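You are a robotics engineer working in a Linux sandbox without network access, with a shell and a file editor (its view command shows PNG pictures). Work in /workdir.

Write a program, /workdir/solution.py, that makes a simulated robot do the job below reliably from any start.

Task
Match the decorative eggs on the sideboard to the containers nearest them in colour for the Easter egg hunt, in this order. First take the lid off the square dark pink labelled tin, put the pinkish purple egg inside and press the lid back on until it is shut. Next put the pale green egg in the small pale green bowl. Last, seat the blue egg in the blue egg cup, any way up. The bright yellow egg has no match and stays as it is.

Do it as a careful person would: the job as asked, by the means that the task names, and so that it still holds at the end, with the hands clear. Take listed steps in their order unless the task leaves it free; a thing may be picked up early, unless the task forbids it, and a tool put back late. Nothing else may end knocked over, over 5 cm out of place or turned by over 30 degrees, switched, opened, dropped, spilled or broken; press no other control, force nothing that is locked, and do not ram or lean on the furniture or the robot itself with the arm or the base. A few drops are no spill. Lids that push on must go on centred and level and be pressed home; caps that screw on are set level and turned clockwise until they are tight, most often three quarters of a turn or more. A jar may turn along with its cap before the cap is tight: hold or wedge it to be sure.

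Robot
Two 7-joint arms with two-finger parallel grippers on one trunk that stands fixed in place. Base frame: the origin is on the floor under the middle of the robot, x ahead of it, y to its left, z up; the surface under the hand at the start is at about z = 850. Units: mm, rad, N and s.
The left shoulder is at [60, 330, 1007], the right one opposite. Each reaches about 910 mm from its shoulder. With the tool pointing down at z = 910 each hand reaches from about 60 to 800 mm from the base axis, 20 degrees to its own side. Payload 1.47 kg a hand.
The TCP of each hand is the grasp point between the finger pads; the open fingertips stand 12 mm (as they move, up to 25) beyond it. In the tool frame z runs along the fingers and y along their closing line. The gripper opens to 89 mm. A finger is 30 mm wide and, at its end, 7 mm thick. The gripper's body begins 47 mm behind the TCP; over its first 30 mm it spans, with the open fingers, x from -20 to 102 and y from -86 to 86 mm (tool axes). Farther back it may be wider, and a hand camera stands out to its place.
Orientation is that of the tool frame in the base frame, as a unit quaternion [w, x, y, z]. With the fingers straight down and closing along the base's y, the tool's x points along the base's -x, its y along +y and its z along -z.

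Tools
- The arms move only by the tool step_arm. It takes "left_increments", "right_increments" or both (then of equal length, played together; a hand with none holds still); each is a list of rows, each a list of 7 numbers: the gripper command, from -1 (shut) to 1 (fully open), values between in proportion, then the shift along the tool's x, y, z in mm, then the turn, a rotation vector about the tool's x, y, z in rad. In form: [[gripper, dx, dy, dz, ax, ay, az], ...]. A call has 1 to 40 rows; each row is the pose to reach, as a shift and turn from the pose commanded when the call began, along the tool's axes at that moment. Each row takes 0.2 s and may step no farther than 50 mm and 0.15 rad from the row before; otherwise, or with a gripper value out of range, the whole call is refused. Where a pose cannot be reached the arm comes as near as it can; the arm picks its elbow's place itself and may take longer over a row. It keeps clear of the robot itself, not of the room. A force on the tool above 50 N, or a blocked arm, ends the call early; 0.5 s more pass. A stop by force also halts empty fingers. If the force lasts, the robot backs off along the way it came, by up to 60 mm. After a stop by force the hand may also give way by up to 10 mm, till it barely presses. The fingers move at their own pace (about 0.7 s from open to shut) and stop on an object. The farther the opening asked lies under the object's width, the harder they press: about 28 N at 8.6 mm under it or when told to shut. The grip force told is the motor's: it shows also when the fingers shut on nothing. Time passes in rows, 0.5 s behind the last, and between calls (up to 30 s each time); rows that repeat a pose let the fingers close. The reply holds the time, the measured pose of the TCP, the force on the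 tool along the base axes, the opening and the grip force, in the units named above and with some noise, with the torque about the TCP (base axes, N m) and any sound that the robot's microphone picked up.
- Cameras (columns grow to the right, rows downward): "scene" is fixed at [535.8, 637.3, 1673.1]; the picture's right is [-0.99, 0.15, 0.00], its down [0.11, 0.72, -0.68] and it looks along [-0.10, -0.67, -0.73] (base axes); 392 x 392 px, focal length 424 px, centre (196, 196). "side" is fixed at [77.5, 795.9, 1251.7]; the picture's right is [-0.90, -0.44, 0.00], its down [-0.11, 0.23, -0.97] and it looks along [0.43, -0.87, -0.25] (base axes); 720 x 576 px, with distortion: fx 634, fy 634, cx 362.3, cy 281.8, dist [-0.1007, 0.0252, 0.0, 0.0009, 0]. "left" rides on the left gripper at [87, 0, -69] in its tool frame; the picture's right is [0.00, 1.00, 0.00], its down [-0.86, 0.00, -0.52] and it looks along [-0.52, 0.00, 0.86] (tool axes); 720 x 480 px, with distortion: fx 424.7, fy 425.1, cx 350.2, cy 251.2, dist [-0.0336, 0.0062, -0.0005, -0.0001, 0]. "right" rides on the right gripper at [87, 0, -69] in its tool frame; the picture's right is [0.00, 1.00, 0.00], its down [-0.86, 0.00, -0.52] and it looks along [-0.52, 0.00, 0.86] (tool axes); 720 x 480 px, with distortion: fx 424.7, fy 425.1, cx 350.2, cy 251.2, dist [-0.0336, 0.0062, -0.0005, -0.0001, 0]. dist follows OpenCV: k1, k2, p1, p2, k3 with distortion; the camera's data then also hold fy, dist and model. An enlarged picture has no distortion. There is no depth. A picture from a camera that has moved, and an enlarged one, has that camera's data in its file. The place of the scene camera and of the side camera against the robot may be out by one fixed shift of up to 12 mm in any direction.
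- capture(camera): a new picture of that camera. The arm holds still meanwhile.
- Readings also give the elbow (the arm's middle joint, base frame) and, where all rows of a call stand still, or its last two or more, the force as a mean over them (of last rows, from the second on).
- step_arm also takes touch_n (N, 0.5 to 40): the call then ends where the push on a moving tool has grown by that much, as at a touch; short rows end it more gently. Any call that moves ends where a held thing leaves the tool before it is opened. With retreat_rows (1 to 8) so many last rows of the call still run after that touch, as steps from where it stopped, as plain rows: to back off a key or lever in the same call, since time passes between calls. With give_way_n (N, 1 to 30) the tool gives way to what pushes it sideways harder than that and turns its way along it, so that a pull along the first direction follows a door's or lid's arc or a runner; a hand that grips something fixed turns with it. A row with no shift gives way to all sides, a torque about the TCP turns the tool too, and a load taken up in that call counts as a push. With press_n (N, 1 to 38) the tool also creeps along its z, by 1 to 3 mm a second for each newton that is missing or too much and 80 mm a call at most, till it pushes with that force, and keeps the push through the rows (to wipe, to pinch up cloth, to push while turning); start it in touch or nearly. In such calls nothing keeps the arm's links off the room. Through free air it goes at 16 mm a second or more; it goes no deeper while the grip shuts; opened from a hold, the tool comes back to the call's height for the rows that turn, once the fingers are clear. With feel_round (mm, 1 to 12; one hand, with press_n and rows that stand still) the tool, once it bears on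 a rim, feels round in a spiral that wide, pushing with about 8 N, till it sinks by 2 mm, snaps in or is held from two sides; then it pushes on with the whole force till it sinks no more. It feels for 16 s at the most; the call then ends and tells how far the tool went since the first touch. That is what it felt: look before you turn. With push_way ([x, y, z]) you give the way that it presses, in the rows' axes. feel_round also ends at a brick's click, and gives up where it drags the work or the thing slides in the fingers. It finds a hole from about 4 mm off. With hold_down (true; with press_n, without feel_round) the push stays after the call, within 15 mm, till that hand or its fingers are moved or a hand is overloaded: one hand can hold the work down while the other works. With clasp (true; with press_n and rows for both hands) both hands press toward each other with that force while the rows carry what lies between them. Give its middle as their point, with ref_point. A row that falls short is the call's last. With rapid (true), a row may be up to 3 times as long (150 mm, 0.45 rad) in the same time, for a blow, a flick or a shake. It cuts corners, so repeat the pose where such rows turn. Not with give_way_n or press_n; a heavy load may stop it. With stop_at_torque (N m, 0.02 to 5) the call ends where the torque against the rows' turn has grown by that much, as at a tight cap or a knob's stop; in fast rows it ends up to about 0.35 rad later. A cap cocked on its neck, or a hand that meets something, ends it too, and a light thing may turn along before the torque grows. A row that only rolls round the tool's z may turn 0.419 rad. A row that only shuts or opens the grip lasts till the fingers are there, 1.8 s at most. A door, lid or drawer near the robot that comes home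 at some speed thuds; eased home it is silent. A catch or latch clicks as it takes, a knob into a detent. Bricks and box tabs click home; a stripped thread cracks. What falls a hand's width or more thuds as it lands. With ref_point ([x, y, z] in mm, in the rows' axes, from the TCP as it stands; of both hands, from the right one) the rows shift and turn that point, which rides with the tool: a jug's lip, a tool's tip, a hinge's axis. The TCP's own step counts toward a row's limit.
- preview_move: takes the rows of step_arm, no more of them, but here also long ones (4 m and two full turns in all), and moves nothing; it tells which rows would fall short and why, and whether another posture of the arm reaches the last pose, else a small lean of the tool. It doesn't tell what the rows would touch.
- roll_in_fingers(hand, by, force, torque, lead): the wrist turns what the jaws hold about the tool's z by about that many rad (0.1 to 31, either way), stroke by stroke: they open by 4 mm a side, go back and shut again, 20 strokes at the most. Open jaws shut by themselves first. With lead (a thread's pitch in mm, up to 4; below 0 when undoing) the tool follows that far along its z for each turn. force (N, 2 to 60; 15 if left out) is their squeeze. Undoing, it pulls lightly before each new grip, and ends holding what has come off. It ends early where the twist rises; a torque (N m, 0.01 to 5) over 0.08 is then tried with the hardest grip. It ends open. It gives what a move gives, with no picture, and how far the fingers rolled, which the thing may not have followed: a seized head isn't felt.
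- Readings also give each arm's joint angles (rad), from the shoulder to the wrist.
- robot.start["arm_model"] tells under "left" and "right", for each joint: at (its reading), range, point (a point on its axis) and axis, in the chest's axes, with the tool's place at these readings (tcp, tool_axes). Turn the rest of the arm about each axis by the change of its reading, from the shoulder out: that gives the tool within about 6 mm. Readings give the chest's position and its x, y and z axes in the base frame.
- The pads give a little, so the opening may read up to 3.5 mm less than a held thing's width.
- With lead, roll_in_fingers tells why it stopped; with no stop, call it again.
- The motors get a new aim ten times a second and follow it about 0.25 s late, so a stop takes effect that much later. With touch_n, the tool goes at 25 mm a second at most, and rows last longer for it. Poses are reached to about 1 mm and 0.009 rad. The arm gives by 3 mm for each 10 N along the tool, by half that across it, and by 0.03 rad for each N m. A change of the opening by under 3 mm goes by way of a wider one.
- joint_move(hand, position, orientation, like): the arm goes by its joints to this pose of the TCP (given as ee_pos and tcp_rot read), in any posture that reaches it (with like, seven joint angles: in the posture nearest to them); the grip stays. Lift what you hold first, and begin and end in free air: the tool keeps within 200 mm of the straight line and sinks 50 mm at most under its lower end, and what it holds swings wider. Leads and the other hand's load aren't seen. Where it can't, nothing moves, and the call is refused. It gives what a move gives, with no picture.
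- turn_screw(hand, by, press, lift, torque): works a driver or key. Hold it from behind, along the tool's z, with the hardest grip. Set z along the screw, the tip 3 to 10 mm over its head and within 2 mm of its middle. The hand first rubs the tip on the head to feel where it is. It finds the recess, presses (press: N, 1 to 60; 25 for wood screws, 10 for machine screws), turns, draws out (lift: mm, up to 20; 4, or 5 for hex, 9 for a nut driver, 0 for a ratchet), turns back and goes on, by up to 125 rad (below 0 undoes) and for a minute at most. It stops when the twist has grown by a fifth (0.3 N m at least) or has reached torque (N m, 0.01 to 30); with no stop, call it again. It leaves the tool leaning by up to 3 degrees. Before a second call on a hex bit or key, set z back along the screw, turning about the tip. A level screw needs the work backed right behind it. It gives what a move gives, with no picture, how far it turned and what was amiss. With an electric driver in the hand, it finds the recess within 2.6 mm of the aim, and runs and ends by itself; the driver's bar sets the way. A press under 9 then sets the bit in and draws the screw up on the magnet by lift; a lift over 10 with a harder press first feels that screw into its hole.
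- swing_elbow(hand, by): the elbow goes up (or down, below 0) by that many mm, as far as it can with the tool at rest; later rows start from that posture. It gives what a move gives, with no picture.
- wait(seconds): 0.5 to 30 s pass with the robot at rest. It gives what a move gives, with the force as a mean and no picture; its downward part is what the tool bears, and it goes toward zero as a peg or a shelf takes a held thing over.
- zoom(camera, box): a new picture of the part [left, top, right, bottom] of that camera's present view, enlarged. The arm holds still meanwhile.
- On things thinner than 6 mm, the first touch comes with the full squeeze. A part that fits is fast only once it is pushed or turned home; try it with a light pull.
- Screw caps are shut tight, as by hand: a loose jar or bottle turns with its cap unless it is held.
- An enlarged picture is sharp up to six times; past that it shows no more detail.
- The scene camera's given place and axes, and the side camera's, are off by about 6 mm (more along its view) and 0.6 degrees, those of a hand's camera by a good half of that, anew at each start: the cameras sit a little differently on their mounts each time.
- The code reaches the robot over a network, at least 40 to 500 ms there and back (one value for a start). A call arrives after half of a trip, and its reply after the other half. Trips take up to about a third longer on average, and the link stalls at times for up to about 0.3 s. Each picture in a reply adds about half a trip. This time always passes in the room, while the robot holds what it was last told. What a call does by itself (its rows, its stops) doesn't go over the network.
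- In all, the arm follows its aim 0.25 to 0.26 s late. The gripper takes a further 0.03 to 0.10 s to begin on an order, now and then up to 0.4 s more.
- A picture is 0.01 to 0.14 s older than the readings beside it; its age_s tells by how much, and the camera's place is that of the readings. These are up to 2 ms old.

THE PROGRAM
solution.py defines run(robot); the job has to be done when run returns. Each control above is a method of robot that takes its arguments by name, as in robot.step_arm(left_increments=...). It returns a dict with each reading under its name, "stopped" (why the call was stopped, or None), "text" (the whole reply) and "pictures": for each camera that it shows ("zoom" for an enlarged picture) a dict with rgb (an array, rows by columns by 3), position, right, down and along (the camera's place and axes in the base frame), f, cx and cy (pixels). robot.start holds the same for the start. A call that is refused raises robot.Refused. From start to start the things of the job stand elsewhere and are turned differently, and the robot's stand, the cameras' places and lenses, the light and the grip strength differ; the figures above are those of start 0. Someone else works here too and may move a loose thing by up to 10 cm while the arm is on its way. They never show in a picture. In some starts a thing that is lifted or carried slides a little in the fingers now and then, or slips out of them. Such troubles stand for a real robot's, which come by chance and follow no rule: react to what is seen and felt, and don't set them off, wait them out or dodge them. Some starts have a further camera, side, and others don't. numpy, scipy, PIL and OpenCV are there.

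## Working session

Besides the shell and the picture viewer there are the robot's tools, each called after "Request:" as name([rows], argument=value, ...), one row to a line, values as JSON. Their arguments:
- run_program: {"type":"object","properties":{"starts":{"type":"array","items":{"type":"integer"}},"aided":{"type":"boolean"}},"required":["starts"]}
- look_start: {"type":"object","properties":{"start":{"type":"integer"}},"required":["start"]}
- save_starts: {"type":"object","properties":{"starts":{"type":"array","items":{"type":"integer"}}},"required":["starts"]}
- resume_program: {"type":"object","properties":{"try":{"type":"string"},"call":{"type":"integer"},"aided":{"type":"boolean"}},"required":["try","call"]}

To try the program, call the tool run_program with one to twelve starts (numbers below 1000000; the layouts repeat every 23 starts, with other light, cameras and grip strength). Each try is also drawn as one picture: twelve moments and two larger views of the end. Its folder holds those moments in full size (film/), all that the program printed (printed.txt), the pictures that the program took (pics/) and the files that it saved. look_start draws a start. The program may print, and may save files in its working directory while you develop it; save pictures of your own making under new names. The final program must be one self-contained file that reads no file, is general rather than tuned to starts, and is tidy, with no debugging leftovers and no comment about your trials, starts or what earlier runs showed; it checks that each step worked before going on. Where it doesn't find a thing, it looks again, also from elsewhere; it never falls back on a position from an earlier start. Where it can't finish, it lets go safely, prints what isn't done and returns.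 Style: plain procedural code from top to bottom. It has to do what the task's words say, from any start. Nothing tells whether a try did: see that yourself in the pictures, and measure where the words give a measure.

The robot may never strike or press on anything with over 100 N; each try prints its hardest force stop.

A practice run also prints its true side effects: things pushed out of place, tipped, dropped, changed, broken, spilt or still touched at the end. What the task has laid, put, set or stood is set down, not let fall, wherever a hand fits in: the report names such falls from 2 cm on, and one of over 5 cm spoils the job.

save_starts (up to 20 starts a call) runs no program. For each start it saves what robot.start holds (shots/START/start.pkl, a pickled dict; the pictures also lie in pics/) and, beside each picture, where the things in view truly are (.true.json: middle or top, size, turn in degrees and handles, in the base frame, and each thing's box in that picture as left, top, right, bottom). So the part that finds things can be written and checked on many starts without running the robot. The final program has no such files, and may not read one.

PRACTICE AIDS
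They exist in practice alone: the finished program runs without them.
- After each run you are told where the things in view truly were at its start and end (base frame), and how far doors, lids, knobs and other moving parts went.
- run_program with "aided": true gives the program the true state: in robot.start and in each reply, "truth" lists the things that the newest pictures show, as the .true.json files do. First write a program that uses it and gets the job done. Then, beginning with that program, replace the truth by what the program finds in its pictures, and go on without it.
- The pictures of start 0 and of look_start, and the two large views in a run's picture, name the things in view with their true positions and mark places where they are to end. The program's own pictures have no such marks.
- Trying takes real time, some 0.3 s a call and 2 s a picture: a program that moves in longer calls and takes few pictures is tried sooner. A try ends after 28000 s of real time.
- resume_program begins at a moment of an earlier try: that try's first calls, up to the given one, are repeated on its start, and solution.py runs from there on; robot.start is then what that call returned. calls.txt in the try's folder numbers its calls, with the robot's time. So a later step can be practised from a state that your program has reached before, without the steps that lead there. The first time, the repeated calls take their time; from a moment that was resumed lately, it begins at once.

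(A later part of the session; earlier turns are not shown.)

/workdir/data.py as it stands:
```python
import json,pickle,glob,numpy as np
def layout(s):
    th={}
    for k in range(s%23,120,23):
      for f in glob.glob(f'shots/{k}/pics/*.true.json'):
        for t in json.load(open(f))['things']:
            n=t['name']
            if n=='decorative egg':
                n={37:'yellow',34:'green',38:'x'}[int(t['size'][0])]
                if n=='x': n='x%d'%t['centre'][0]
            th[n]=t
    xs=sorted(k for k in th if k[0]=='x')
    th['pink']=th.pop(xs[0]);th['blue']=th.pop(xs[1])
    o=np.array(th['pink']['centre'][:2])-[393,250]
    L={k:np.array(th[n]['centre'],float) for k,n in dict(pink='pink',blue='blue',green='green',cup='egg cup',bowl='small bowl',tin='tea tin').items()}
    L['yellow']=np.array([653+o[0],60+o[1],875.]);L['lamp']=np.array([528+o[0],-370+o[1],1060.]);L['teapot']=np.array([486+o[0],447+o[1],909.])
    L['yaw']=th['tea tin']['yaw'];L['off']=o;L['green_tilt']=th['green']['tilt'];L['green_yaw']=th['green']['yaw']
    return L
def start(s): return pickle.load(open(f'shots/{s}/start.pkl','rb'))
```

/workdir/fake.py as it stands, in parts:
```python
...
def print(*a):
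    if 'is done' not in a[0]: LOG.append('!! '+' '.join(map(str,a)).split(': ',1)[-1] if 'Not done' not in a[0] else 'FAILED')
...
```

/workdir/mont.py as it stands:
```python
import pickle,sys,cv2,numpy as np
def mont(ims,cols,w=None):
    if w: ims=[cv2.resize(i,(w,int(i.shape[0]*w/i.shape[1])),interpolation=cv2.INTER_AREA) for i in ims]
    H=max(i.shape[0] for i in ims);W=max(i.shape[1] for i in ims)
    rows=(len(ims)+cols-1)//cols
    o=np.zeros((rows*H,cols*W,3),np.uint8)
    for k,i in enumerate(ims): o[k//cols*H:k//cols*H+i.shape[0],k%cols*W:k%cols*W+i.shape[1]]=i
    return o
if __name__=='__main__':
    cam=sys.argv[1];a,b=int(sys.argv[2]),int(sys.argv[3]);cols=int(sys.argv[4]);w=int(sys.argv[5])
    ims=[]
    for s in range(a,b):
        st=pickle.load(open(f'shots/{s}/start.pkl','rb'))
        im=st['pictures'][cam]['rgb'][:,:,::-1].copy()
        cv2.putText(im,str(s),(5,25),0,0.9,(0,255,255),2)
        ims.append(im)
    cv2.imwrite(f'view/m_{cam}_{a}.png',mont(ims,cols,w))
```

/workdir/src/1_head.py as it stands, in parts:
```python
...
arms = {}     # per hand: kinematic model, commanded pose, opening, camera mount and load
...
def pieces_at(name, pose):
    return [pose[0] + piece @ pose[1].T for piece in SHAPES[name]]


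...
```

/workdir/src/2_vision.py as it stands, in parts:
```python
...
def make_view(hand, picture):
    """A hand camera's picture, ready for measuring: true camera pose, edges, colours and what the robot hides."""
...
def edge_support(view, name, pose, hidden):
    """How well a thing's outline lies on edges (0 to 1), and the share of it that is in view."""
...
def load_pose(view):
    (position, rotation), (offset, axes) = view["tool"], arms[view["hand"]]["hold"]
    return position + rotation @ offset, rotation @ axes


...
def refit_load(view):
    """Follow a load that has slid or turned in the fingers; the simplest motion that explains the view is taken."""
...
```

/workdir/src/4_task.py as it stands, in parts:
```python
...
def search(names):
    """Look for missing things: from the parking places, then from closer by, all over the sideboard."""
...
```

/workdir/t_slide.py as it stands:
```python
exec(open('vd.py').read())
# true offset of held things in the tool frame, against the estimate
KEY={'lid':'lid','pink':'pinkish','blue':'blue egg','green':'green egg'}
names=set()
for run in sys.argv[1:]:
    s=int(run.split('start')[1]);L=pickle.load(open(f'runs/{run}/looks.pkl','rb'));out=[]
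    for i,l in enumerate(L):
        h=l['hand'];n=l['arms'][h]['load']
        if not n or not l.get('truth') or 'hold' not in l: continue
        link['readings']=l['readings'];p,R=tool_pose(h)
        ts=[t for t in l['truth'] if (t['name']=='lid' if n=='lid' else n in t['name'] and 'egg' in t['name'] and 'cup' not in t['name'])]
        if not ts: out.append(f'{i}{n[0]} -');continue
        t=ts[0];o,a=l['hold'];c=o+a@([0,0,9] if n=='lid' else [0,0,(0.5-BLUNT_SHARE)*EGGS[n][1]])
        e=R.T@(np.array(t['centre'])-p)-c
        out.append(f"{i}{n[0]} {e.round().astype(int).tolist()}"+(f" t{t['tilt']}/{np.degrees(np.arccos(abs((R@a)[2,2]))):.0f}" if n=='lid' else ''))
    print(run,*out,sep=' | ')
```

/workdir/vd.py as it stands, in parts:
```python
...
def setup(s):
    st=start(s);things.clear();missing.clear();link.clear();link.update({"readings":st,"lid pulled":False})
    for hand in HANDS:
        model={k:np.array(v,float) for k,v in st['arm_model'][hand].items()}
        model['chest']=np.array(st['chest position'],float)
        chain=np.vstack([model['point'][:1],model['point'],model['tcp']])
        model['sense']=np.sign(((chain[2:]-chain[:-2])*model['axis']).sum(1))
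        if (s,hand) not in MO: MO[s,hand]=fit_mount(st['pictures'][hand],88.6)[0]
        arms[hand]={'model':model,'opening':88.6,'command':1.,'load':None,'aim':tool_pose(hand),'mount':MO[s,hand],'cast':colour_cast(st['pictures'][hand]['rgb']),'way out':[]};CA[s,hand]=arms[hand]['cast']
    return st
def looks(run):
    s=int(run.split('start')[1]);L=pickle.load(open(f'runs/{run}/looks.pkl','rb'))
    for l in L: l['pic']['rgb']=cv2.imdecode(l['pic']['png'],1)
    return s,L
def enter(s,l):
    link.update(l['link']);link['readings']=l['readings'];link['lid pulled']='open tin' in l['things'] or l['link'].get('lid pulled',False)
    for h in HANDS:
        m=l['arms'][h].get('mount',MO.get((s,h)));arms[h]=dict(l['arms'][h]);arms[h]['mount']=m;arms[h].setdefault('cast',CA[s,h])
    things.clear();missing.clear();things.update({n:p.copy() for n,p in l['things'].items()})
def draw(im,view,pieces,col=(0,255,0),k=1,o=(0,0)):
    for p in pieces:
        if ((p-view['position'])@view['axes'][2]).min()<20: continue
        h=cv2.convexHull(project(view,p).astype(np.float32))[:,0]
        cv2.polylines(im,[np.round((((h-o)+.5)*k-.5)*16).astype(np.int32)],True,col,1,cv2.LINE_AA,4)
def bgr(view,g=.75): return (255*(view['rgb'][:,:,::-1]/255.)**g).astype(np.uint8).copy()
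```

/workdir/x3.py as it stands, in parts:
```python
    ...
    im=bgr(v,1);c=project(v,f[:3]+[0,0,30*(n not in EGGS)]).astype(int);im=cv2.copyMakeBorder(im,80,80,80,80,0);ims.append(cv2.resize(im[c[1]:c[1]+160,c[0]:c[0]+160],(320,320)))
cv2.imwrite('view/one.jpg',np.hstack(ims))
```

```bash
cd /workdir && python t_slide.py 022_start22 022_start101 022_start11 2>/dev/null; grep -h "LOOK.*hold" runs/022_start22/log.txt runs/022_start101/log.txt | cut -c1-150; grep -h "LOOK.*hold" runs/022_start108/log.txt runs/022_start109/log.txt | tail -12| cut -c1-150; cat t_tap.py; python t_tap.py $(ls runs | grep ^022)
```

```text
022_start22 | 3l [0, 0, 0] t0/nan | 8p - | 9p - | 10p - | 15l [0, 0, 0] t0/0 | 16l [0, 0, 0] t0/nan | 21l [0, -1, 0] t0/1 | 22l [1, 0, 0] t0/nan | 27g - | 28g - | 29g - | 34b - | 35b - | 36b -
022_start101 | 3l [0, 0, 1] t0/nan | 8p - | 9p - | 10p - | 15l [0, 0, 0] t1/1 | 16l [0, 0, 0] t1/1 | 21g - | 22g - | 23g - | 28b - | 29b - | 30b -
022_start11 | 3l [1, 0, -1] t0/nan | 8p - | 9p - | 10p - | 15l [0, 0, 0] t0/nan | 16l [0, 0, 0] t0/nan | 21g - | 22g - | 23g - | 28b - | 29b - | 30b -
  61.3 LOOK 3 r pull_lid_off cup0 open1 blue0 hold [-1.6  0.  16.8] d [-1.4  0.  -0. ] [-0. -0.  0.]
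 104.8 LOOK 8 r take_up hold [ 0.1 -0.  17. ] d [-0.1 -0.   0. ] [-0. -0.  0.]
 108.1 LOOK 9 r approach cup0 open1 lid2 gree1 hold [-0.  0. 17.] d [-0.1  0.   0. ] [-0. -0.  0.]
 112.9 LOOK 10 r set_egg_in cup0 open0 lid1 gree0 hold [-0.2  0.  17. ] d [-0.2  0.   0. ] [-0.  0. -0.]
 143.8 LOOK 15 r take_up hold [ 1.5 -0.  17.2] d [ 0.5 -0.  -0. ] [ 0.  0. -0.]
 147.8 LOOK 16 r approach lamp0 cup0 open0 yell0 hold [ 1.6 -0.  17.2] d [ 0.1 -0.   0. ] [-0. -0. -0.]
 306.8 LOOK 21 r take_up gree1 hold [ 3.4  0.  18.4] d [ 0.5  0.  -0. ] [ 0.  0. -0.]
 309.4 LOOK 22 r approach lamp0 cup0 open4 gree0 yell1 hold [ 3.4 -0.  18.4] d [ 0. -0.  0.] [-0.  0. -0.]
 389.7 LOOK 27 r take_up hold [ 1.5 -0.  12.1] d [ 0.4 -0.   0. ] [ 0. -0.  0.]
 392.6 LOOK 28 r approach bowl3 hold [ 0.9 -0.  12.1] d [-0.7 -0.   0. ] [-0.  0. -0.]
 396.5 LOOK 29 r set_egg_in bowl0 hold [ 1.   0.  12.1] d [0.2 0.  0. ] [-0. -0. -0.]
 433.5 LOOK 34 l take_up bowl0 hold [-0.1 -0.  14.2] d [-0.4 -0.  -0. ] [0. 0. 0.]
 440.8 LOOK 35 l approach lamp0 cup1 shut3 yell2 hold [-0.5  0.  14.2] d [-0.4  0.   0. ] [ 0.  0. -0.]
 446.5 LOOK 36 l set_egg_in lamp5 yell1 hold [ 0.   0.  14.2] d [ 0.5  0.  -0. ] [-0. -0. -0.]
  62.7 LOOK 3 r pull_lid_off open0 hold [ 3.7 -0.  19. ] d [ 0.9 -0.   0. ] [-0. -0. -0.]
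 101.3 LOOK 8 l take_up blue0 hold [ 0.9 -0.  17.4] d [ 0.7 -0.   0. ] [-0. -0.  0.]
 109.2 LOOK 9 l approach lamp0 open1 lid1 blue2 gree0 hold [ 0.8 -0.  17.3] d [-0.2 -0.  -0. ] [ 0. -0.  0.]
 113.2 LOOK 10 l set_egg_in open0 lid0 hold [ 0.9 -0.  17.3] d [ 0.1  0.  -0. ] [-0. -0. -0.]
 142.1 LOOK 15 r take_up hold [ 0.9 -0.  15.6] d [ 0.1 -0.  -0. ] [-0. -0. -0.]
 144.2 LOOK 16 r approach cup1 open1 hold [ 1.  -0.  15.6] d [ 0.1 -0.  -0. ] [ 0. -0. -0.]
 266.4 LOOK 21 l take_up lamp0 hold [ 1.5 -0.  11.5] d [ 4.3 -0.  -3.4] [ 0. -0. -0.]
 269.3 LOOK 22 l approach bowl5 blue0 yell1 hold [ 1.5 -0.  11.5] d [-0.  0.  0.] [-0.  0. -0.]
 273.3 LOOK 23 l set_egg_in bowl1 hold [ 1.5  0.  11.5] d [-0.  0.  0.] [-0.  0.  0.]
 311.9 LOOK 28 l take_up bowl0 hold [ 0.4 -0.  13.3] d [ 0.5 -0.   0. ] [ 0.  0. -0.]
 318.7 LOOK 29 l approach cup0 hold [ 0.3 -0.  13.3] d [-0. -0.  0.] [-0. -0. -0.]
 324.2 LOOK 30 l set_egg_in lamp0 hold [ 0.2 -0.  13.3] d [-0.1  0.  -0. ] [ 0. -0. -0.]
  49.1 LOOK 3 r pull_lid_off open1 hold [-0.6 -0.  16.8] d [-0.6 -0.   0. ] [-0. -0.  0.]
  90.8 LOOK 8 r take_up hold [ 1.4 -0.  16.6] d [ 0.6 -0.   0. ] [-0.  0. -0.]
  94.4 LOOK 9 r approach open2 hold [ 1.3 -0.  16.6] d [-0.2 -0.  -0. ] [ 0.  0. -0.]
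  98.3 LOOK 10 r set_egg_in open1 hold [ 1.2 -0.  16.6] d [-0.  0. -0.] [ 0. -0.  0.]
 127.7 LOOK 15 r take_up hold [-0.9  0.  15.4] d [ 0.4  0.  -1.2] [-0.  0. -0.]
 130.2 LOOK 16 r approach open2 gree1 hold [-0.8 -0.  15.4] d [ 0.1 -0.   0. ] [-0.  0.  0.]
 178.3 LOOK 21 l take_up yell0 hold [ 0.9  0.  15.3] d [ 1.3  0.  -0. ] [-0.  0. -0.]
 181.8 LOOK 22 l approach bowl3 yell1 hold [ 0.9  0.  15.3] d [-0.  0. -0.] [-0. -0. -0.]
 186.6 LOOK 23 l set_egg_in bowl0 yell0 hold [ 1.   0.  15.3] d [ 0.1  0.  -0. ] [0. 0. 0.]
 222.7 LOOK 28 l take_up bowl0 hold [ 1.7  0.  14.6] d [-1.  0. -0.] [ 0.  0. -0.]
 227.8 LOOK 29 l approach cup2 shut2 hold [ 3.4  0.  11.8] d [ 1.7  0.  -2.8] [ 0. -0.  0.]
 232.9 LOOK 30 l set_egg_in cup1 shut1 hold [ 3.5 -0.  11.8] d [ 0.1 -0.   0. ] [-0.  0.  0.]
exec(open('vd.py').read())
import re
# where the lid went on, against the first aim, in (along, across); and truth-based errors of tin and hold
R=[]
for run in sys.argv[1:]:
    s,L=looks(run);lines=open(f'runs/{run}/log.txt').read().split('\n')
    for i,l in enumerate(L):
        h=l['hand']
        if l['why']=='approach' and l['arms'][h]['load']=='lid' and 'open tin' in l['seen']:
            k=next(j for j,x in enumerate(lines) if f'LOOK {i} ' in x);taps=[]
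            for x in lines[k+1:]:
                m=re.search(r'\[(.*?)\] e \[(.*?)\]',x)
                if 'burden' in x and not taps: continue
                if not('set_lid_on' in x): break
                taps.append((np.array(m[1].split(),float),np.array(m[2].split(),float),'stopped' in x or 'snap' in x))
            if not taps: continue
            link['readings']=l['readings'];p,A=tool_pose(h);ac=A[:,1];al=np.cross(UP,ac);B=np.array([al,ac])
            first=taps[0][0]-taps[0][1];ok=[n for n in range(1,len(taps),2) if not taps[n][2]]
            T={t['name']:t for t in l['truth'] or []};o=''
            if 'lid' in T and 'tea tin' in T:
                e1=B@(l['after']['open tin'][:3]-T['tea tin']['centre']*np.array([1,1,0])-[0,0,850]);hc=p+A@(l['hold'][0]+9*l['hold'][1][:,2]);e2=hc-T['lid']['centre']
                o=f"tin err {e1} lid err {B@e2} z {e2[2]:.1f} yaw {np.degrees(wrap(l['after']['open tin'][3]-np.radians(T['tea tin']['yaw']),np.pi/2)):.1f} lidyaw {np.degrees(wrap(np.arctan2((A@l['hold'][1])[1,0],(A@l['hold'][1])[0,0])-np.radians(T['lid']['yaw']),np.pi/2)):.1f}"
            n=ok[0] if ok else None
            print(run,h[0],'hold',l['hold'][0],'tap',n and n//2+1,n and B@(taps[n][0]-first),n and TAPS[n//2][2],o)
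            if n: R.append(B@(taps[n][0]-first))
print(np.mean(R,0),np.std(R,0))
022_start100 r hold [ 1.08  0.   17.  ] tap 1 [ 0.31 -0.35] 0 tin err [0.24 1.2 ] lid err [-0.23 -0.14] z -0.1 yaw -0.0 lidyaw -0.2
022_start101 r hold [ 0.97 -0.   15.6 ] tap 15 [-1.34 -0.01] -0.02 tin err [0.91 0.38] lid err [-0.47  0.27] z -0.1 yaw 0.3 lidyaw 0.4
022_start102 r hold [ 4.35  0.   18.55] tap 1 [0.09 0.49] 0 tin err [-0.86 -0.42] lid err [0.45 0.15] z 1.2 yaw 0.8 lidyaw 0.3
022_start103 r hold [-0.26 -0.   17.  ] tap 3 [-1.33 -0.14] 0 tin err [ 1.37 -0.35] lid err [-0.13 -0.13] z 0.2 yaw 0.4 lidyaw 0.8
022_start104 r hold [-1.07 -0.   16.9 ] tap 3 [-1.51 -0.36] 0 tin err [1.02 1.09] lid err [-0.28  0.  ] z -0.1 yaw -0.1 lidyaw 0.6
022_start105 r hold [ 0.56  0.   16.3 ] tap 3 [-1.68 -0.89] 0 tin err [1.04 0.17] lid err [-0.32  0.38] z -0.6 yaw 0.2 lidyaw 0.2
022_start106 r hold [-4.69 -0.   21.21] tap 1 [-0.37  0.54] 0 tin err [0.39 0.52] lid err [ 0.19 -0.05] z 1.0 yaw 0.2 lidyaw 0.4
022_start107 r hold [-0.37  0.   16.9 ] tap 1 [0.2  0.36] 0 tin err [0.02 0.34] lid err [0.33 0.06] z -0.1 yaw 0.1 lidyaw -0.2
022_start108 r hold [ 1.13  0.   15.8 ] tap 1 [ 0.18 -0.51] 0 tin err [0.33 0.42] lid err [0.01 0.14] z 0.1 yaw 0.6 lidyaw -0.2
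022_start109 r hold [-0.8 -0.  15.4] tap 1 [-0.52  0.16] 0 tin err [ 1.2  -0.09] lid err [ 0.76 -0.41] z 1.0 yaw 0.2 lidyaw 0.1
022_start11 r hold [ 2.33 -0.   16.11] tap None None None tin err [1.66 0.8 ] lid err [ 0.09 -0.48] z -0.1 yaw 0.2 lidyaw 0.1
022_start22 r hold [ 1.65 -0.   17.2 ] tap None None None tin err [-0.5   0.62] lid err [-0.41  0.25] z 0.3 yaw 0.3 lidyaw 0.7
022_start22 r hold [ 3.41 -0.   18.38] tap 1 [0.36 0.85] 0 tin err [-0.06  0.61] lid err [-0.94 -0.3 ] z -0.3 yaw -0.4 lidyaw 0.1
[-0.51  0.01] [0.77 0.5 ]
```

```bash
cd /workdir && awk '/LOOK 16/,/lay_down/' runs/022_start22/log.txt | cut -c1-125 | head -72;  awk '/LOOK 16/,/LOOK 17/' runs/022_start11/log.txt | cut -c1-125
```

```text
 147.8 LOOK 16 r approach lamp0 cup0 open0 yell0 hold [ 1.6 -0.  17.2] d [ 0.1 -0.   0. ] [-0. -0. -0.]
 152.2 77 set_lid_on r [ 481.  -137.2  986.5] e [ 0.8 -0.9  0.3] F [-0.3 -0.2 -1.1] w 81.6
 154.3 78 set_lid_on r [ 481.2 -135.7  980.1] e [1.  0.6 9.9] F [-0.3 -0.3  1.2] w 81.6 stopped in row 7 (right hand): touch;
 155.7 79 set_lid_on r [ 478.4 -135.9  986. ] e [-0.5 -0.2 -0.2] F [-0.9 -0.3  0.6] w 81.6
 158.0 80 set_lid_on r [ 479.3 -136.5  975. ] e [ 0.4 -0.8  4.8] F [-0.7  0.4  1. ] w 81.6 stopped in row 8 (right hand): tou
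 159.4 81 set_lid_on r [ 479.9 -136.5  985.7] e [-1.6  0.3 -0.5] F [-0.9 -0.4  0.3] w 81.6
 161.7 82 set_lid_on r [ 480.8 -136.3  975.4] e [-0.7  0.5  5.2] F [-0.8 -0.1  1.3] w 81.6 stopped in row 8 (right hand): tou
 163.1 83 set_lid_on r [ 478.9 -134.3  984. ] e [-1.8  0.8 -2.2] F [ 0.1 -0.2 -0.4] w 81.6
 165.3 84 set_lid_on r [ 480.6 -135.3  974.9] e [-0.1 -0.2  4.7] F [-0.2 -0.1  0.7] w 81.6 stopped in row 7 (right hand): tou
 166.7 85 set_lid_on r [ 480.  -136.9  988.2] e [0.3 0.6 2. ] F [0.1 1.1 0.4] w 81.6
 168.3 86 set_lid_on r [ 479.2 -137.4  986.7] e [-0.5  0.1 16.5] F [0.3 0.3 0. ] w 81.6 stopped in row 4 (right hand): touch;
 169.7 87 set_lid_on r [ 480.4 -135.7  986. ] e [ 0.2  0.6 -0.2] F [ 0.9 -0.5  0. ] w 81.6
 171.9 88 set_lid_on r [ 480.7 -135.8  975.2] e [0.5 0.5 5. ] F [-0.9 -0.7  0.3] w 81.6 stopped in row 8 (right hand): touch;
 173.3 89 set_lid_on r [ 480.4 -136.2  986.8] e [0.2 0.1 0.6] F [-0.8  0.3 -0.7] w 81.6
 175.8 90 set_lid_on r [ 480.6 -137.1  974.9] e [ 0.4 -0.8  4.7] F [-0.5  0.6  1.5] w 81.6 stopped in row 9 (right hand): tou
 177.1 91 set_lid_on r [ 480.2 -134.3  985.6] e [ 0.7  0.2 -0.6] F [ 0.5 -1.1 -0.2] w 81.6
 179.6 92 set_lid_on r [ 478.7 -135.   974.8] e [-0.8 -0.5  4.6] F [0.4 0.4 0.2] w 81.6 stopped in row 9 (right hand): touch;
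 180.9 93 set_lid_on r [ 477.6 -136.   985.5] e [-0.8  0.9 -0.7] F [-0.1  1.2  0.4] w 81.6
 183.2 94 set_lid_on r [ 478.6 -136.7  974.9] e [0.2 0.2 4.7] F [-0.4  0.3  1. ] w 81.6 stopped in row 8 (right hand): touch;
 184.6 95 set_lid_on r [ 482.4 -135.9  987.5] e [ 0.4 -0.2  1.3] F [-0.9  0.1  0.1] w 81.6
 187.0 96 set_lid_on r [ 481.9 -134.5  974.6] e [-0.1  1.2  4.4] F [ 0.5 -1.9  0.5] w 81.6 stopped in row 8 (right hand): tou
 188.3 97 set_lid_on r [ 481.3 -138.2  985.9] e [ 0.3 -0.2 -0.3] F [ 0.5  0.1 -0.7] w 81.6
 190.6 98 set_lid_on r [ 480.4 -139.4  974.9] e [-0.6 -1.4  4.7] F [ 0.7 -0.2  1. ] w 81.6 stopped in row 8 (right hand): tou
 192.0 99 set_lid_on r [ 479.3 -136.2  986.5] e [ 0.4 -0.5  0.3] F [-0.7 -1.   0.6] w 81.6
 193.4 100 set_lid_on r [ 479.6 -136.1  986.4] e [ 0.7 -0.4 16.2] F [-0.5  0.3  0.6] w 81.6 stopped in row 3 (right hand): to
 194.8 101 set_lid_on r [ 479.4 -135.2  985.7] e [ 0.5  0.5 -0.5] F [-0.4 -0.4 -0.1] w 81.6
 196.4 102 set_lid_on r [ 479.4 -134.8  985.6] e [ 0.5  0.9 15.4] F [-0.7  0.1  0.7] w 81.6 stopped in row 4 (right hand): to
 197.7 103 set_lid_on r [ 480.8 -136.8  985.6] e [-0.7  0.  -0.6] F [ 0.2  0.  -0.4] w 81.6
 200.0 104 set_lid_on r [ 481.  -136.1  974.4] e [-0.5  0.7  4.2] F [-0.5  0.1  1.1] w 81.6 stopped in row 8 (right hand): to
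 201.4 105 set_lid_on r [ 481.9 -135.5  986.9] e [0.4 1.3 0.7] F [-0.2 -0.1  0.1] w 81.6
 203.8 106 set_lid_on r [ 481.1 -137.7  974.7] e [-0.4 -0.9  4.5] F [0.5 0.2 2. ] w 81.6 stopped in row 9 (right hand): touch
 205.2 107 set_lid_on r [ 481.9 -135.5  985.7] e [ 1.2 -0.4 -0.5] F [-1.  -1.   0.7] w 81.6
 207.5 108 set_lid_on r [ 482.  -134.8  974.9] e [1.3 0.3 4.7] F [ 0.6 -0.3  1.4] w 81.6 stopped in row 8 (right hand): touch
 208.9 109 set_lid_on r [ 480.8 -135.7  984.5] e [ 0.1 -0.6 -1.7] F [ 0.6 -1.1 -0.2] w 81.6
 211.1 110 set_lid_on r [ 480.5 -135.   974.8] e [-0.2  0.1  4.6] F [ 0.1 -0.2  1.4] w 81.6 stopped in row 7 (right hand): to
 212.5 111 set_lid_on r [ 479.5 -138.3  985.4] e [-0.2 -0.8 -0.8] F [0.4 0.4 0.2] w 81.6
 215.1 112 set_lid_on r [ 479.9 -137.5  974.9] e [ 0.2 -0.   4.7] F [-0.4  0.3  1.4] w 81.6 stopped in row 9 (right hand): to
 216.5 113 set_lid_on r [ 478.8 -137.5  986.2] e [-0.9 -0.  -0. ] F [0.4 0.7 0.5] w 81.6
 218.9 114 set_lid_on r [ 479.3 -139.   974.7] e [-0.4 -1.5  4.5] F [ 0.7 -0.1  0.7] w 81.6 stopped in row 8 (right hand): to
 220.2 115 set_lid_on r [ 476.6 -135.1  985.3] e [-1.1  0.1 -0.9] F [ 0.4  0.8 -0.7] w 81.6
 222.5 116 set_lid_on r [ 478.3 -134.3  974.8] e [0.6 0.9 4.6] F [0.5 0.1 0.7] w 81.6 stopped in row 8 (right hand): touch; t
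 224.0 117 set_lid_on r [ 481.9 -137.   985.8] e [-0.9  0.4 -0.4] F [-1.1  0.3  0.2] w 81.6
 226.4 118 set_lid_on r [ 481.9 -136.9  974.6] e [-0.9  0.5  4.4] F [-0.1  0.7  0.6] w 81.6 stopped in row 8 (right hand): to
 227.8 119 set_lid_on r [ 479.6 -135.3  986.5] e [ 0.1 -0.8  0.3] F [ 0.1 -0.1  0.1] w 81.6
 229.4 120 set_lid_on r [ 479.4 -134.3  985.9] e [-0.1  0.2 15.7] F [ 0.6 -0.2  0.6] w 81.6 stopped in row 4 (right hand): to
 230.8 121 set_lid_on r [ 480.  -134.8  986.8] e [ 0.5 -0.3  0.6] F [-0.1 -0.1 -0.2] w 81.6
 232.3 122 set_lid_on r [ 479.6 -134.8  985.9] e [ 0.1 -0.3 15.7] F [ 0.  -0.3  0.4] w 81.6 stopped in row 4 (right hand): to
 233.6 123 set_lid_on r [ 478.  -136.3  986. ] e [-0.4  0.6 -0.2] F [0.9 0.5 1.4] w 81.6
 235.2 124 set_lid_on r [ 477.4 -136.6  985. ] e [-1.   0.3 14.8] F [ 0.3 -0.2  0.2] w 81.6 stopped in row 4 (right hand): to
 236.5 125 set_lid_on r [ 479.2 -137.4  986.7] e [ 0.8 -0.5  0.5] F [-1.1  1.  -1.2] w 81.6
 238.8 126 set_lid_on r [ 479.3 -137.1  975.4] e [ 0.9 -0.2  5.2] F [ 0.5 -0.2  1.3] w 81.6 stopped in row 8 (right hand): to
 240.2 127 set_lid_on r [ 481.2 -135.9  986.1] e [-0.8 -0.2 -0.1] F [ 0.1 -0.5  0.1] w 81.6
 242.6 128 set_lid_on r [ 481.9 -135.5  975.7] e [-0.1  0.2  5.5] F [ 1.1 -0.8  1. ] w 81.6 stopped in row 8 (right hand): to
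 244.0 129 set_lid_on r [ 481.1 -135.6  986.6] e [-0.9  0.1  0.4] F [ 0.8 -0.7  0.9] w 81.6
 246.2 130 set_lid_on r [ 481.5 -135.9  975.4] e [-0.5 -0.2  5.2] F [ 0.2 -0.5 -0.1] w 81.6 stopped in row 7 (right hand): to
 247.5 131 set_lid_on r [ 481.4 -137.1  985.7] e [ 0.4  0.9 -0.5] F [-0.3  0.7 -0.6] w 81.6
 249.9 132 set_lid_on r [ 482.1 -138.2  975.5] e [ 1.1 -0.2  5.3] F [0.3 0.  1. ] w 81.6 stopped in row 8 (right hand): touch
 251.2 133 set_lid_on r [ 480.4 -137.4  985.6] e [-0.6  0.6 -0.6] F [ 0.  -0.5 -0.2] w 81.6
 253.6 134 set_lid_on r [ 480.9 -137.8  975.5] e [-0.1  0.2  5.3] F [0.5 0.  0.5] w 81.6 stopped in row 8 (right hand): touch
 254.9 135 set_lid_on r [ 476.2 -134.2  985.2] e [-2.  -0.2 -1. ] F [ 0.8 -1.2  0.3] w 81.6
 257.2 136 set_lid_on r [ 477.2 -134.6  975.4] e [-1.  -0.6  5.2] F [ 0.4 -0.4  2.5] w 81.6 stopped in row 8 (right hand): to
 258.6 137 set_lid_on r [ 477.4 -136.1  986.3] e [0.3 0.3 0.1] F [0.6 1.3 0.3] w 81.6
 260.9 138 set_lid_on r [ 478.6 -135.7  975.4] e [1.5 0.7 5.2] F [-1.   0.3  0.6] w 81.6 stopped in row 8 (right hand): touch
 262.3 139 set_lid_on r [ 482.1 -135.8  985.1] e [-1.2  0.4 -1.1] F [-1.5 -0.1  0.3] w 81.6
 264.6 140 set_lid_on r [ 481.7 -134.8  975.9] e [-1.6  1.4  5.7] F [ 0.5 -0.9  0.2] w 81.6 stopped in row 8 (right hand): to
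 266.0 141 set_lid_on r [ 481.7 -139.7  985.3] e [-0.6 -1.1 -0.9] F [-0.6  0.4 -0.4] w 81.6
 268.2 142 set_lid_on r [ 483.  -139.6  975.5] e [ 0.7 -1.   5.3] F [0.3 0.5 0.1] w 81.6 stopped in row 7 (right hand): touch
 268.2 PRINT Trouble: the lid does not go over the rim.
 269.6 143 withdraw r [ 478.7 -136.3  994.3] e [-1.5 -0.  -0.9] F [ 0.6  0.6 -0.2] w 81.6
 271.5 144 withdraw r [ 517.  -152.2 1058.2] e [ 0.2 -0.3 -2. ] F [-0.1 -0.3  0.4] w 81.6
 277.6 146 lay_down r [ 428.8 -244.1  969.1] e [-0.2 -0.5 -0. ] F [ 0.4 -0.4  0.6] w 81.6
 151.2 LOOK 16 r approach open2 hold [ 2.3 -0.  16.1] d [0. 0. 0.] [-0.  0.  0.]
 156.1 76 set_lid_on r [ 478.9 -127.2  985.1] e [ 0.3 -0.2 -0. ] F [ 0.3 -0.6 -0.7] w 81.7
 157.8 77 set_lid_on r [ 479.1 -127.   984.6] e [ 0.5 -0.  15.5] F [-0.8  0.2  0.7] w 81.7 stopped in row 4 (right hand): tou
 159.3 78 set_lid_on r [ 479.5 -126.9  984.7] e [-0.4 -0.4 -0.4] F [1.  0.5 0.6] w 81.7
 161.0 79 set_lid_on r [ 479.5 -126.4  984.2] e [-0.4  0.1 15.1] F [-0.4 -0.4  0.2] w 81.7 stopped in row 4 (right hand): tou
 162.5 80 set_lid_on r [ 477.1 -127.7  985.1] e [-0.2 -0.3 -0. ] F [0.3 0.4 0. ] w 81.7
 165.2 81 set_lid_on r [ 477.6 -127.   971.2] e [0.3 0.4 2.1] F [-0.4 -0.2 -0.8] w 81.7 stopped in row 9 (right hand): touch;
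 167.9 82 press_lid r [ 477.7 -126.6  969.5] e [ 0.1  0.4 10.3] F [ 0.  -0.7  0.7] w 81.7 heard: snap stopped in row 9 (right
 170.3 83 lid_is_fast r [ 477.1 -126.6  975.7] e [-0.6  0.  -0.8] F [ 0.   0.3 -2.6] w 81.7
 173.6 84 burden r [ 477.1 -126.7  975.7] e [-0.6 -0.1 -0.8] F [ 0.1 -0.1 -2.6] w 81.7
 177.0 85 lid_is_fast r [ 477.6 -127.6  969.8] e [-0.1 -1.  33.3] F [ 0.2 -0.2  0. ] w 81.7 stopped in row 12 (right hand): t
 178.7 86 set_fingers r [ 477.7 -127.6  969.8] e [0.1 0.  0. ] F [-0.3  0.1  0.2] w 88.7
 180.2 87 withdraw r [ 478.5 -127.3  993.9] e [-0.1 -0.3 -0.2] F [ 0.6  0.2 -0.7] w 88.7
 182.4 88 withdraw r [ 437.9 -136.9 1058.3] e [-0.8  1.4 -0.8] F [ 0.7 -0.1 -0.9] w 88.7
 182.4 LOOK 17 r shut_tin shut3
```

```bash
cd /workdir && cat > t_taps2.py <<'E'
import re,sys,numpy as np
for run in sys.argv[1:]:
    o=[];L=open(f'runs/{run}/log.txt').read().split('\n');k=0
    for x in L:
        m=re.search(r'\[(.*?)\] e \[(.*?)\] F \[(.*?)\]',x)
        if not m: continue
        p,e=np.array(m[1].split(),float),np.array(m[2].split(),float);r=re.search(r'in row (\d+)',x)
        if 'set_lid_on' in x:
            k+=1
            if k%2: seat=p[2]-e[2]-21
            else: o.append(f"{p[2]-seat:.0f}"+(f"r{r[1]}" if r else '')+'s'*('snap' in x))
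        elif 'press_lid' in x: o.append(f"P{p[2]-seat:.0f}"+'s'*('snap' in x))
    print(run,*o)
E
python t_taps2.py $(ls runs | grep '^02[012]'); grep -m2 "set_lid_on.*stopped" runs/022_start22/log.txt; sed -n 78,88p runs/022_start22/calls.txt | cut -c1-400
```

```text
020_start4 5 P1 P1 P43 P24s P44
020_start6 15r6 15r6 15r6 15r6 5 P1 P1 P45 P25s P45
021_start11 20r4 17r6 18r5 20r4 17r5 17r5 18r5 18r5 17r5 8r9 8r8 16r6 16r5 8r9 8r8 17r5 8r9 8r9 8r8 16r5 8r8 20r3 20r4 21r4 18r5 8r10 8r9 8r8 8r9 20r4 16r5 9r9 9r9 4 P0s
021_start13 15r6 5 P-0s P0 P44 P25 P45
021_start14 12r7 13r6 14r5 12r7 14r6 14r6 13r6 13r7 14r6 14r6 5 P-2s
021_start15 15r6 15r6 5 P-0s
021_start16 5 P-0s P0 P45 P25 P44
021_start17 15r6 15r6 15r6 4 P0s P0 P44 P24 P43
021_start18 4 P-0s P-0 P45 P26 P45
021_start19 5 P1 P1 P46 P25s P45
021_start20 5 P0s
021_start21 15r6 5 P0s P0 P46 P26 P45
021_start22 19r4 19r5 19r4 18r4 19r5 18r4 18r5 18r5 19r4 18r5 19r4 18r5 19r4 19r4 21r4 19r4 19r4 19r5 13r6 13r7 19r4 13r7 19r5 13r6 19r5 20r5 21r4 19r4 19r4 12r7 21r4 21r4 20r4 19r4 18r5 18r5 18r4 18r4 18r4 18r4 18r5 18r4 18r4 18r5 18r4 18r4 18r5 18r4 19r5 18r4 18r4 18r5 18r5 18r5 18r5 19r5 18r5 18r4 18r4 18r5 18r5 18r5 19r4 18r4 18r5 19r4
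021_start8 5 P-0s P0 P46 P26 P45
022_start100 5 P-0s P0 P44 P26 P46
022_start101 15r6 15r6 14r6 15r6 15r6 14r6 14r6 14r6 15r5 14r6 15r6 14r6 15r6 14r6 4 P-0s P-0 P48 P27 P48
022_start102 5 P0s P0 P46 P25 P45
022_start103 15r6 14r6 6 P1 P2 P45 P25s P46
022_start104 15r6 15r6 5 P-0s P-0 P46 P26 P45
022_start105 16r5 15r6 6 P-0s
022_start106 5 P1s P1 P45 P25 P43
022_start107 4 P-0s
022_start108 5 P0s P0 P46 P27 P46
022_start109 6 P1s
022_start11 20r4 20r4 7r9 P5s
022_start22 15r7 10r8 10r8 10r7 22r4 10r8 10r9 10r9 10r8 9r8 10r8 21r3 20r4 9r8 10r9 10r8 10r7 10r9 10r8 10r8 9r8 21r4 21r4 20r4 10r8 10r8 10r7 10r8 10r8 10r8 10r8 11r8 10r7 5 P0 P1 P46 P25s P46
 154.3 78 set_lid_on r [ 481.2 -135.7  980.1] e [1.  0.6 9.9] F [-0.3 -0.3  1.2] w 81.6 stopped in row 7 (right hand): touch; the commanded pose now lies on the row's line, as far along as the tool got
 158.0 80 set_lid_on r [ 479.3 -136.5  975. ] e [ 0.4 -0.8  4.8] F [-0.7  0.4  1. ] w 81.6 stopped in row 8 (right hand): touch; the commanded pose now lies on the row's line, as far along as the tool got
78 154.3 s step_arm
79 155.7 s step_arm
80 158.0 s step_arm
81 159.4 s step_arm
82 161.7 s step_arm
83 163.1 s step_arm
84 165.3 s step_arm
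85 166.7 s step_arm
86 168.3 s step_arm
87 169.7 s step_arm
88 171.9 s step_arm
```

```bash
cd /workdir && for r in 022_start100 022_start102 022_start107; do grep -A14 -m1 "press_lid" runs/$r/log.txt | cut -c1-130; echo; done; grep -h burden runs/022*/log.txt | sed 's/.*F \[//; s/\].*//' | awk '{printf "%s ", $3}'
```

```text
 144.5 79 press_lid r [ 461.2 -202.7  964.7] e [0.1 0.8 6.7] F [-5.9  0.4 12.3] w 81.7 heard: snap
 146.6 80 lid_is_fast r [ 460.9 -203.9  965. ] e [-0.2 -0.4 -0. ] F [-0.2  0.4  0.1] w 81.7
 149.7 81 burden r [ 461.  -203.8  965. ] e [-0.1 -0.3 -0. ] F [-0.2 -0.3  0.2] w 81.7
 151.2 82 press_lid r [ 460.9 -203.8  965. ] e [-0.2 -0.3 12. ] F [ 0.6 -0.4  0.5] w 81.7 stopped in row 4 (right hand): touch; th
 152.8 83 set_fingers r [ 460.9 -203.8  964.9] e [ 0.   0.  -0.1] F [ 0.1 -0.1  0.3] w 88.9
 154.2 84 press_lid r [ 462.1 -202.2 1009.1] e [ 0.2  0.6 -1.2] F [ 0.  -0.6  0. ] w 88.9
 156.2 85 set_fingers r [ 462.2 -202.2 1009.1] e [ 0.3  0.6 -1.2] F [-0.1 -0.1  0.1] w 0.0
 162.3 86 press_lid r [ 463.2 -201.8  990.5] e [ 1.3  1.  15.2] F [-0.3 -0.9  2.2] w 0.0 stopped in row 27 (right hand): touch; th
 163.6 87 press_lid r [ 461.3 -203.7 1010.9] e [-0.6 -0.9  0.6] F [-0.4  0.3 -0.3] w 0.0
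 165.6 88 set_fingers r [ 461.3 -203.7 1011. ] e [-0.6 -0.9  0.7] F [ 0.1  0.1 -0.1] w 88.8
 168.3 89 close_on_lid r [ 459.6 -203.9  963.7] e [-2.3 -1.1 -1. ] F [-0.4  0.1  0.7] w 88.8
 169.8 90 set_fingers r [ 459.7 -203.9  964. ] e [-2.2 -1.1 -0.7] F [0.4 0.  0.5] w 81.2
 171.9 91 lid_is_fast r [ 460.7 -203.2  971.4] e [-1.2 -0.4 -0.3] F [ 0.3 -0.2 -2.5] w 81.2
 175.0 92 burden r [ 460.7 -203.2  971.2] e [-1.2 -0.4 -0.5] F [ 0.1 -0.1 -2.6] w 81.2
 178.2 93 lid_is_fast r [ 460.5 -204.1  964. ] e [-1.4 -1.3 32.3] F [-0.3  0.7 -2.3] w 81.2 stopped in row 13 (right hand): touch;

 150.4 75 press_lid r [ 407.1 -114.4  967. ] e [0.3 0.9 7. ] F [-2.9 -3.9 14.1] w 81.4 heard: snap
 152.6 76 lid_is_fast r [ 406.3 -115.   967.2] e [-0.5  0.3  0.2] F [1.  0.2 0.4] w 81.4
 155.9 77 burden r [ 406.6 -114.7  967.5] e [-0.2  0.6  0.5] F [0.6 0.5 0.4] w 81.4
 157.7 78 press_lid r [ 406.7 -114.6  967.5] e [-0.1  0.7 12.5] F [0.6 0.6 0.5] w 81.4 stopped in row 4 (right hand): touch; the c
 159.3 79 set_fingers r [ 406.7 -114.6  967.5] e [0. 0. 0.] F [-0.   0.1 -0.1] w 88.6
 161.0 80 press_lid r [ 402.5 -120.8 1012.6] e [ 0.1 -2.6  0.1] F [-0.8  0.7  1. ] w 88.6
 163.0 81 set_fingers r [ 402.6 -120.7 1012.4] e [ 0.2 -2.5 -0.1] F [-0.1  0.2 -0. ] w 0.0
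 169.5 82 press_lid r [ 403.4 -117.3  992.4] e [ 1.   0.9 14.9] F [ 0.1 -0.3  2.2] w 0.0 stopped in row 27 (right hand): touch; th
 170.9 83 press_lid r [ 401.8 -119.2 1011.7] e [-0.6 -1.  -0.8] F [-0.3  0.5  0.7] w 0.0
 173.0 84 set_fingers r [ 401.9 -119.2 1011.6] e [-0.5 -1.  -0.9] F [ 0.1 -0.1  0.1] w 88.7
 175.9 85 close_on_lid r [ 405.7 -118.4  965.5] e [-0.2 -2.5 -1.6] F [-0.3 -0.3  0.1] w 88.7
 177.5 86 set_fingers r [ 405.7 -118.2  966. ] e [-0.2 -2.3 -1.1] F [-0.1  0.4  0.8] w 81.5
 179.8 87 lid_is_fast r [ 405.6 -116.7  972.8] e [-0.3 -0.8 -1.3] F [-0.1 -0.4 -2.4] w 81.5
 183.1 88 burden r [ 405.6 -116.7  972.7] e [-0.3 -0.8 -1.4] F [-0.  -0.2 -2.5] w 81.5
 186.5 89 lid_is_fast r [ 406.  -117.7  966.2] e [ 0.1 -1.8 32.1] F [ 0.1  0.4 -2.6] w 81.5 stopped in row 12 (right hand): touch;

 140.1 80 press_lid r [ 363.3 -206.5  964.7] e [ 0.1 -0.   6.8] F [-2.5  0.4 14.1] w 81.7 heard: snap
 142.1 81 lid_is_fast r [ 363.  -206.6  964.8] e [-0.2 -0.1 -0.1] F [-0.1  0.4 -2.2] w 81.7
 145.1 82 burden r [ 363.3 -206.5  964.9] e [ 0.1 -0.  -0. ] F [ 0.   0.1 -2.5] w 81.7
 146.8 83 lid_is_fast r [ 363.6 -206.5  964.7] e [ 0.4 -0.  39.8] F [-0.1 -0.1  0. ] w 81.7 stopped in row 6 (right hand): touch; 
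 148.2 84 set_fingers r [ 363.6 -206.5  964.7] e [0. 0. 0.] F [ 0.1 -0.2  0. ] w 89.1
 149.3 85 withdraw r [ 364.3 -206.4  996.1] e [1.1 0.1 1.2] F [ 0.2 -0.1  1.1] w 89.1
 151.2 86 withdraw r [ 379.2 -243.6 1060.9] e [-0.3  0.1  1. ] F [ 0.1 -0.3 -0.2] w 89.1
 151.2 LOOK 17 r shut_tin lamp0 shut1
 153.0 88 park r [ 317.2 -211.8 1175.2] e [-0.4  0.2 -0.2] F [ 0.4 -0.3 -0.6] w 89.1
 154.2 89 park r [ 229.9 -229.7 1269.8] e [-0.1  0.3 -0.2] F [ 0.7  0.1 -1. ] w 89.1
 154.2 LOOK 18 l overview bowl0 teap0 cup0 blue0
 154.2 LOOK 19 r overview bowl0 lamp0 cup0 shut1 blue0 gree0 yell0
 163.6 92 set_fingers r [ 230.1 -230.  1269.8] e [ 0.1 -0.  -0.2] F [ 0.1  0.1 -0.1] w 56.7
 165.0 93 approach r [ 368.6  -63.5 1166.3] e [ 0.6 -0.1  0.7] F [ 0.  -0.6  0.2] w 56.7
 166.4 94 approach r [579.6 -86.7 963.9] e [ 0.6 -0.7 -0.4] F [-0.2  0.6  0.6] w 56.7

-0.2 0.2 -2.6 -0.2 0.4 -2.7 -0.1 0.4 -2.5 -0.1 2.6 -2.5 -0. 0.1 -2.8 -0.1 -2.7 -0.1 2.5 -2.5 -0.1 -2.5 0. 0.1 -2.6 -0.1 -2.7 -0.1 -2.6 -0.1 2.5 -2.5 
```

```bash
cd /workdir && grep -h "LOOK.*hold" runs/022_start108/log.txt | tail -3 | cut -c1-140; cat > t_load.py <<'E'
exec(open('vd.py').read())
# t_load.py RUN:idx ... : held thing before (green) and after (red) the refit with the present code
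ims=[]
for a in sys.argv[1:]:
    run,i=a.split(':');s,L=looks(run);setup(s);l=L[int(i)];enter(s,l);h=l['hand'];n=arms[h]['load'];v=make_view(h,l['pic']);im=bgr(v);hid=v['robot']*(n=='lid')
    draw(im,v,pieces_at(n,load_pose(v)));s0=edge_support(v,n,load_pose(v),hid)[0];h0=arms[h]['hold']
    refit_load(v);draw(im,v,pieces_at(n,load_pose(v)),(0,0,255));print(a,n,s0,edge_support(v,n,load_pose(v),hid)[0],arms[h]['hold'][0]-h0[0])
    ims.append(im[120:,140:580])
cv2.imwrite('view/one.jpg',np.hstack(ims),[1,92])
E
python t_load.py 022_start108:30 022_start101:21 022_start109:29 022_start109:28
```

```text
 244.1 LOOK 28 l take_up bowl0 cup0 hold [ 3.3  0.  14.6] d [0.7 0.  0. ] [-0. -0.  0.]
 248.9 LOOK 29 l approach cup2 hold [ 3.3  0.  14.6] d [-0. -0. -0.] [ 0.  0. -0.]
 253.6 LOOK 30 l set_egg_in hold [9.8 0.  5. ] d [ 6.5  0.  -9.6] [-0.  0.  0.]Traceback (most recent call last):
  File "/workdir/t_load.py", line 5, in <module>
    run,i=a.split(':');s,L=looks(run);setup(s);l=L[int(i)];enter(s,l);h=l['hand'];n=arms[h]['load'];v=make_view(h,l['pic']);im=bgr(v);hid=v['robot']*(n=='lid')
                                      ~~~~~^^^
  File "<string>", line 19, in setup
  File "/workdir/data.py", line 19, in start
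    def start(s): return pickle.load(open(f'shots/{s}/start.pkl','rb'))
                                     ~~~~^^^^^^^^^^^^^^^^^^^^^^^^^^^^^
FileNotFoundError: [Errno 2] No such file or directory: 'shots/108/start.pkl'
```

View /workdir/view/one.jpg

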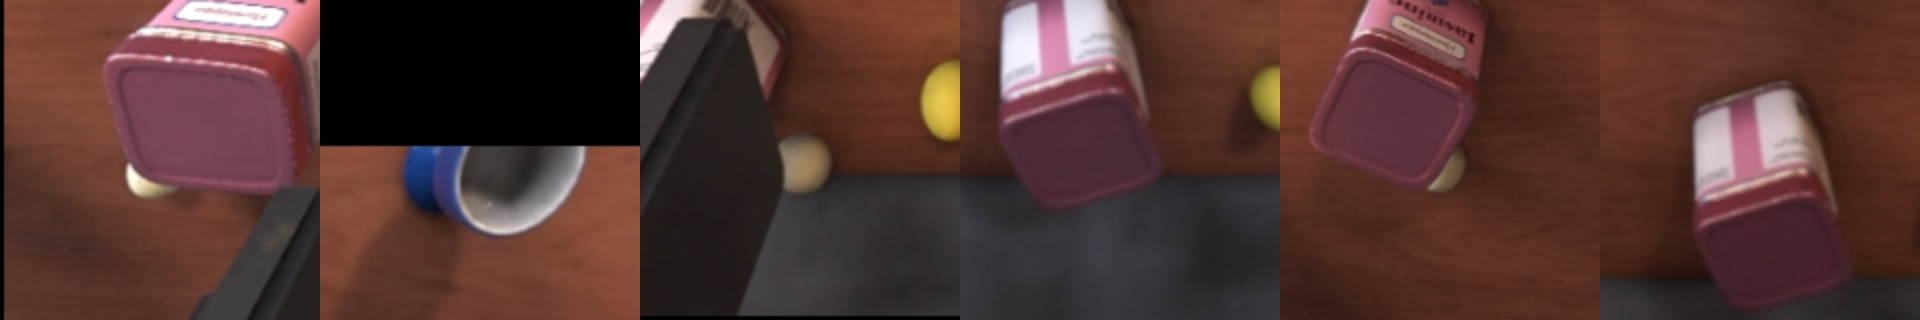

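```bash
cd /workdir && sed -i 's/    st=start(s);things.clear()/    s=s if s<100 else s%23;st=start(s);things.clear()/; s/m=l\[.arms.\]\[h\].get(.mount.,MO.get((s,h)));arms\[h\]=dict(l\[.arms.\]\[h\]);arms\[h\]\[.mount.\]=m;arms\[h\].setdefault(.cast.,CA\[s,h\])/arms[h]=dict(l["arms"][h])/' vd.py && python t_load.py 022_start108:30 022_start101:21 022_start109:29 022_start109:28
```

```text
022_start108:30 blue 0.74905765 0.825578 [ 6.55  0.   -9.62]
022_start101:21 green 0.71704024 0.8019144 [ 4.33 -0.   -3.37]
022_start109:29 blue 0.74678886 0.8427319 [ 1.67  0.   -2.77]
022_start109:28 blue 0.78039217 0.82924265 [-0.98  0.   -0.  ]
```

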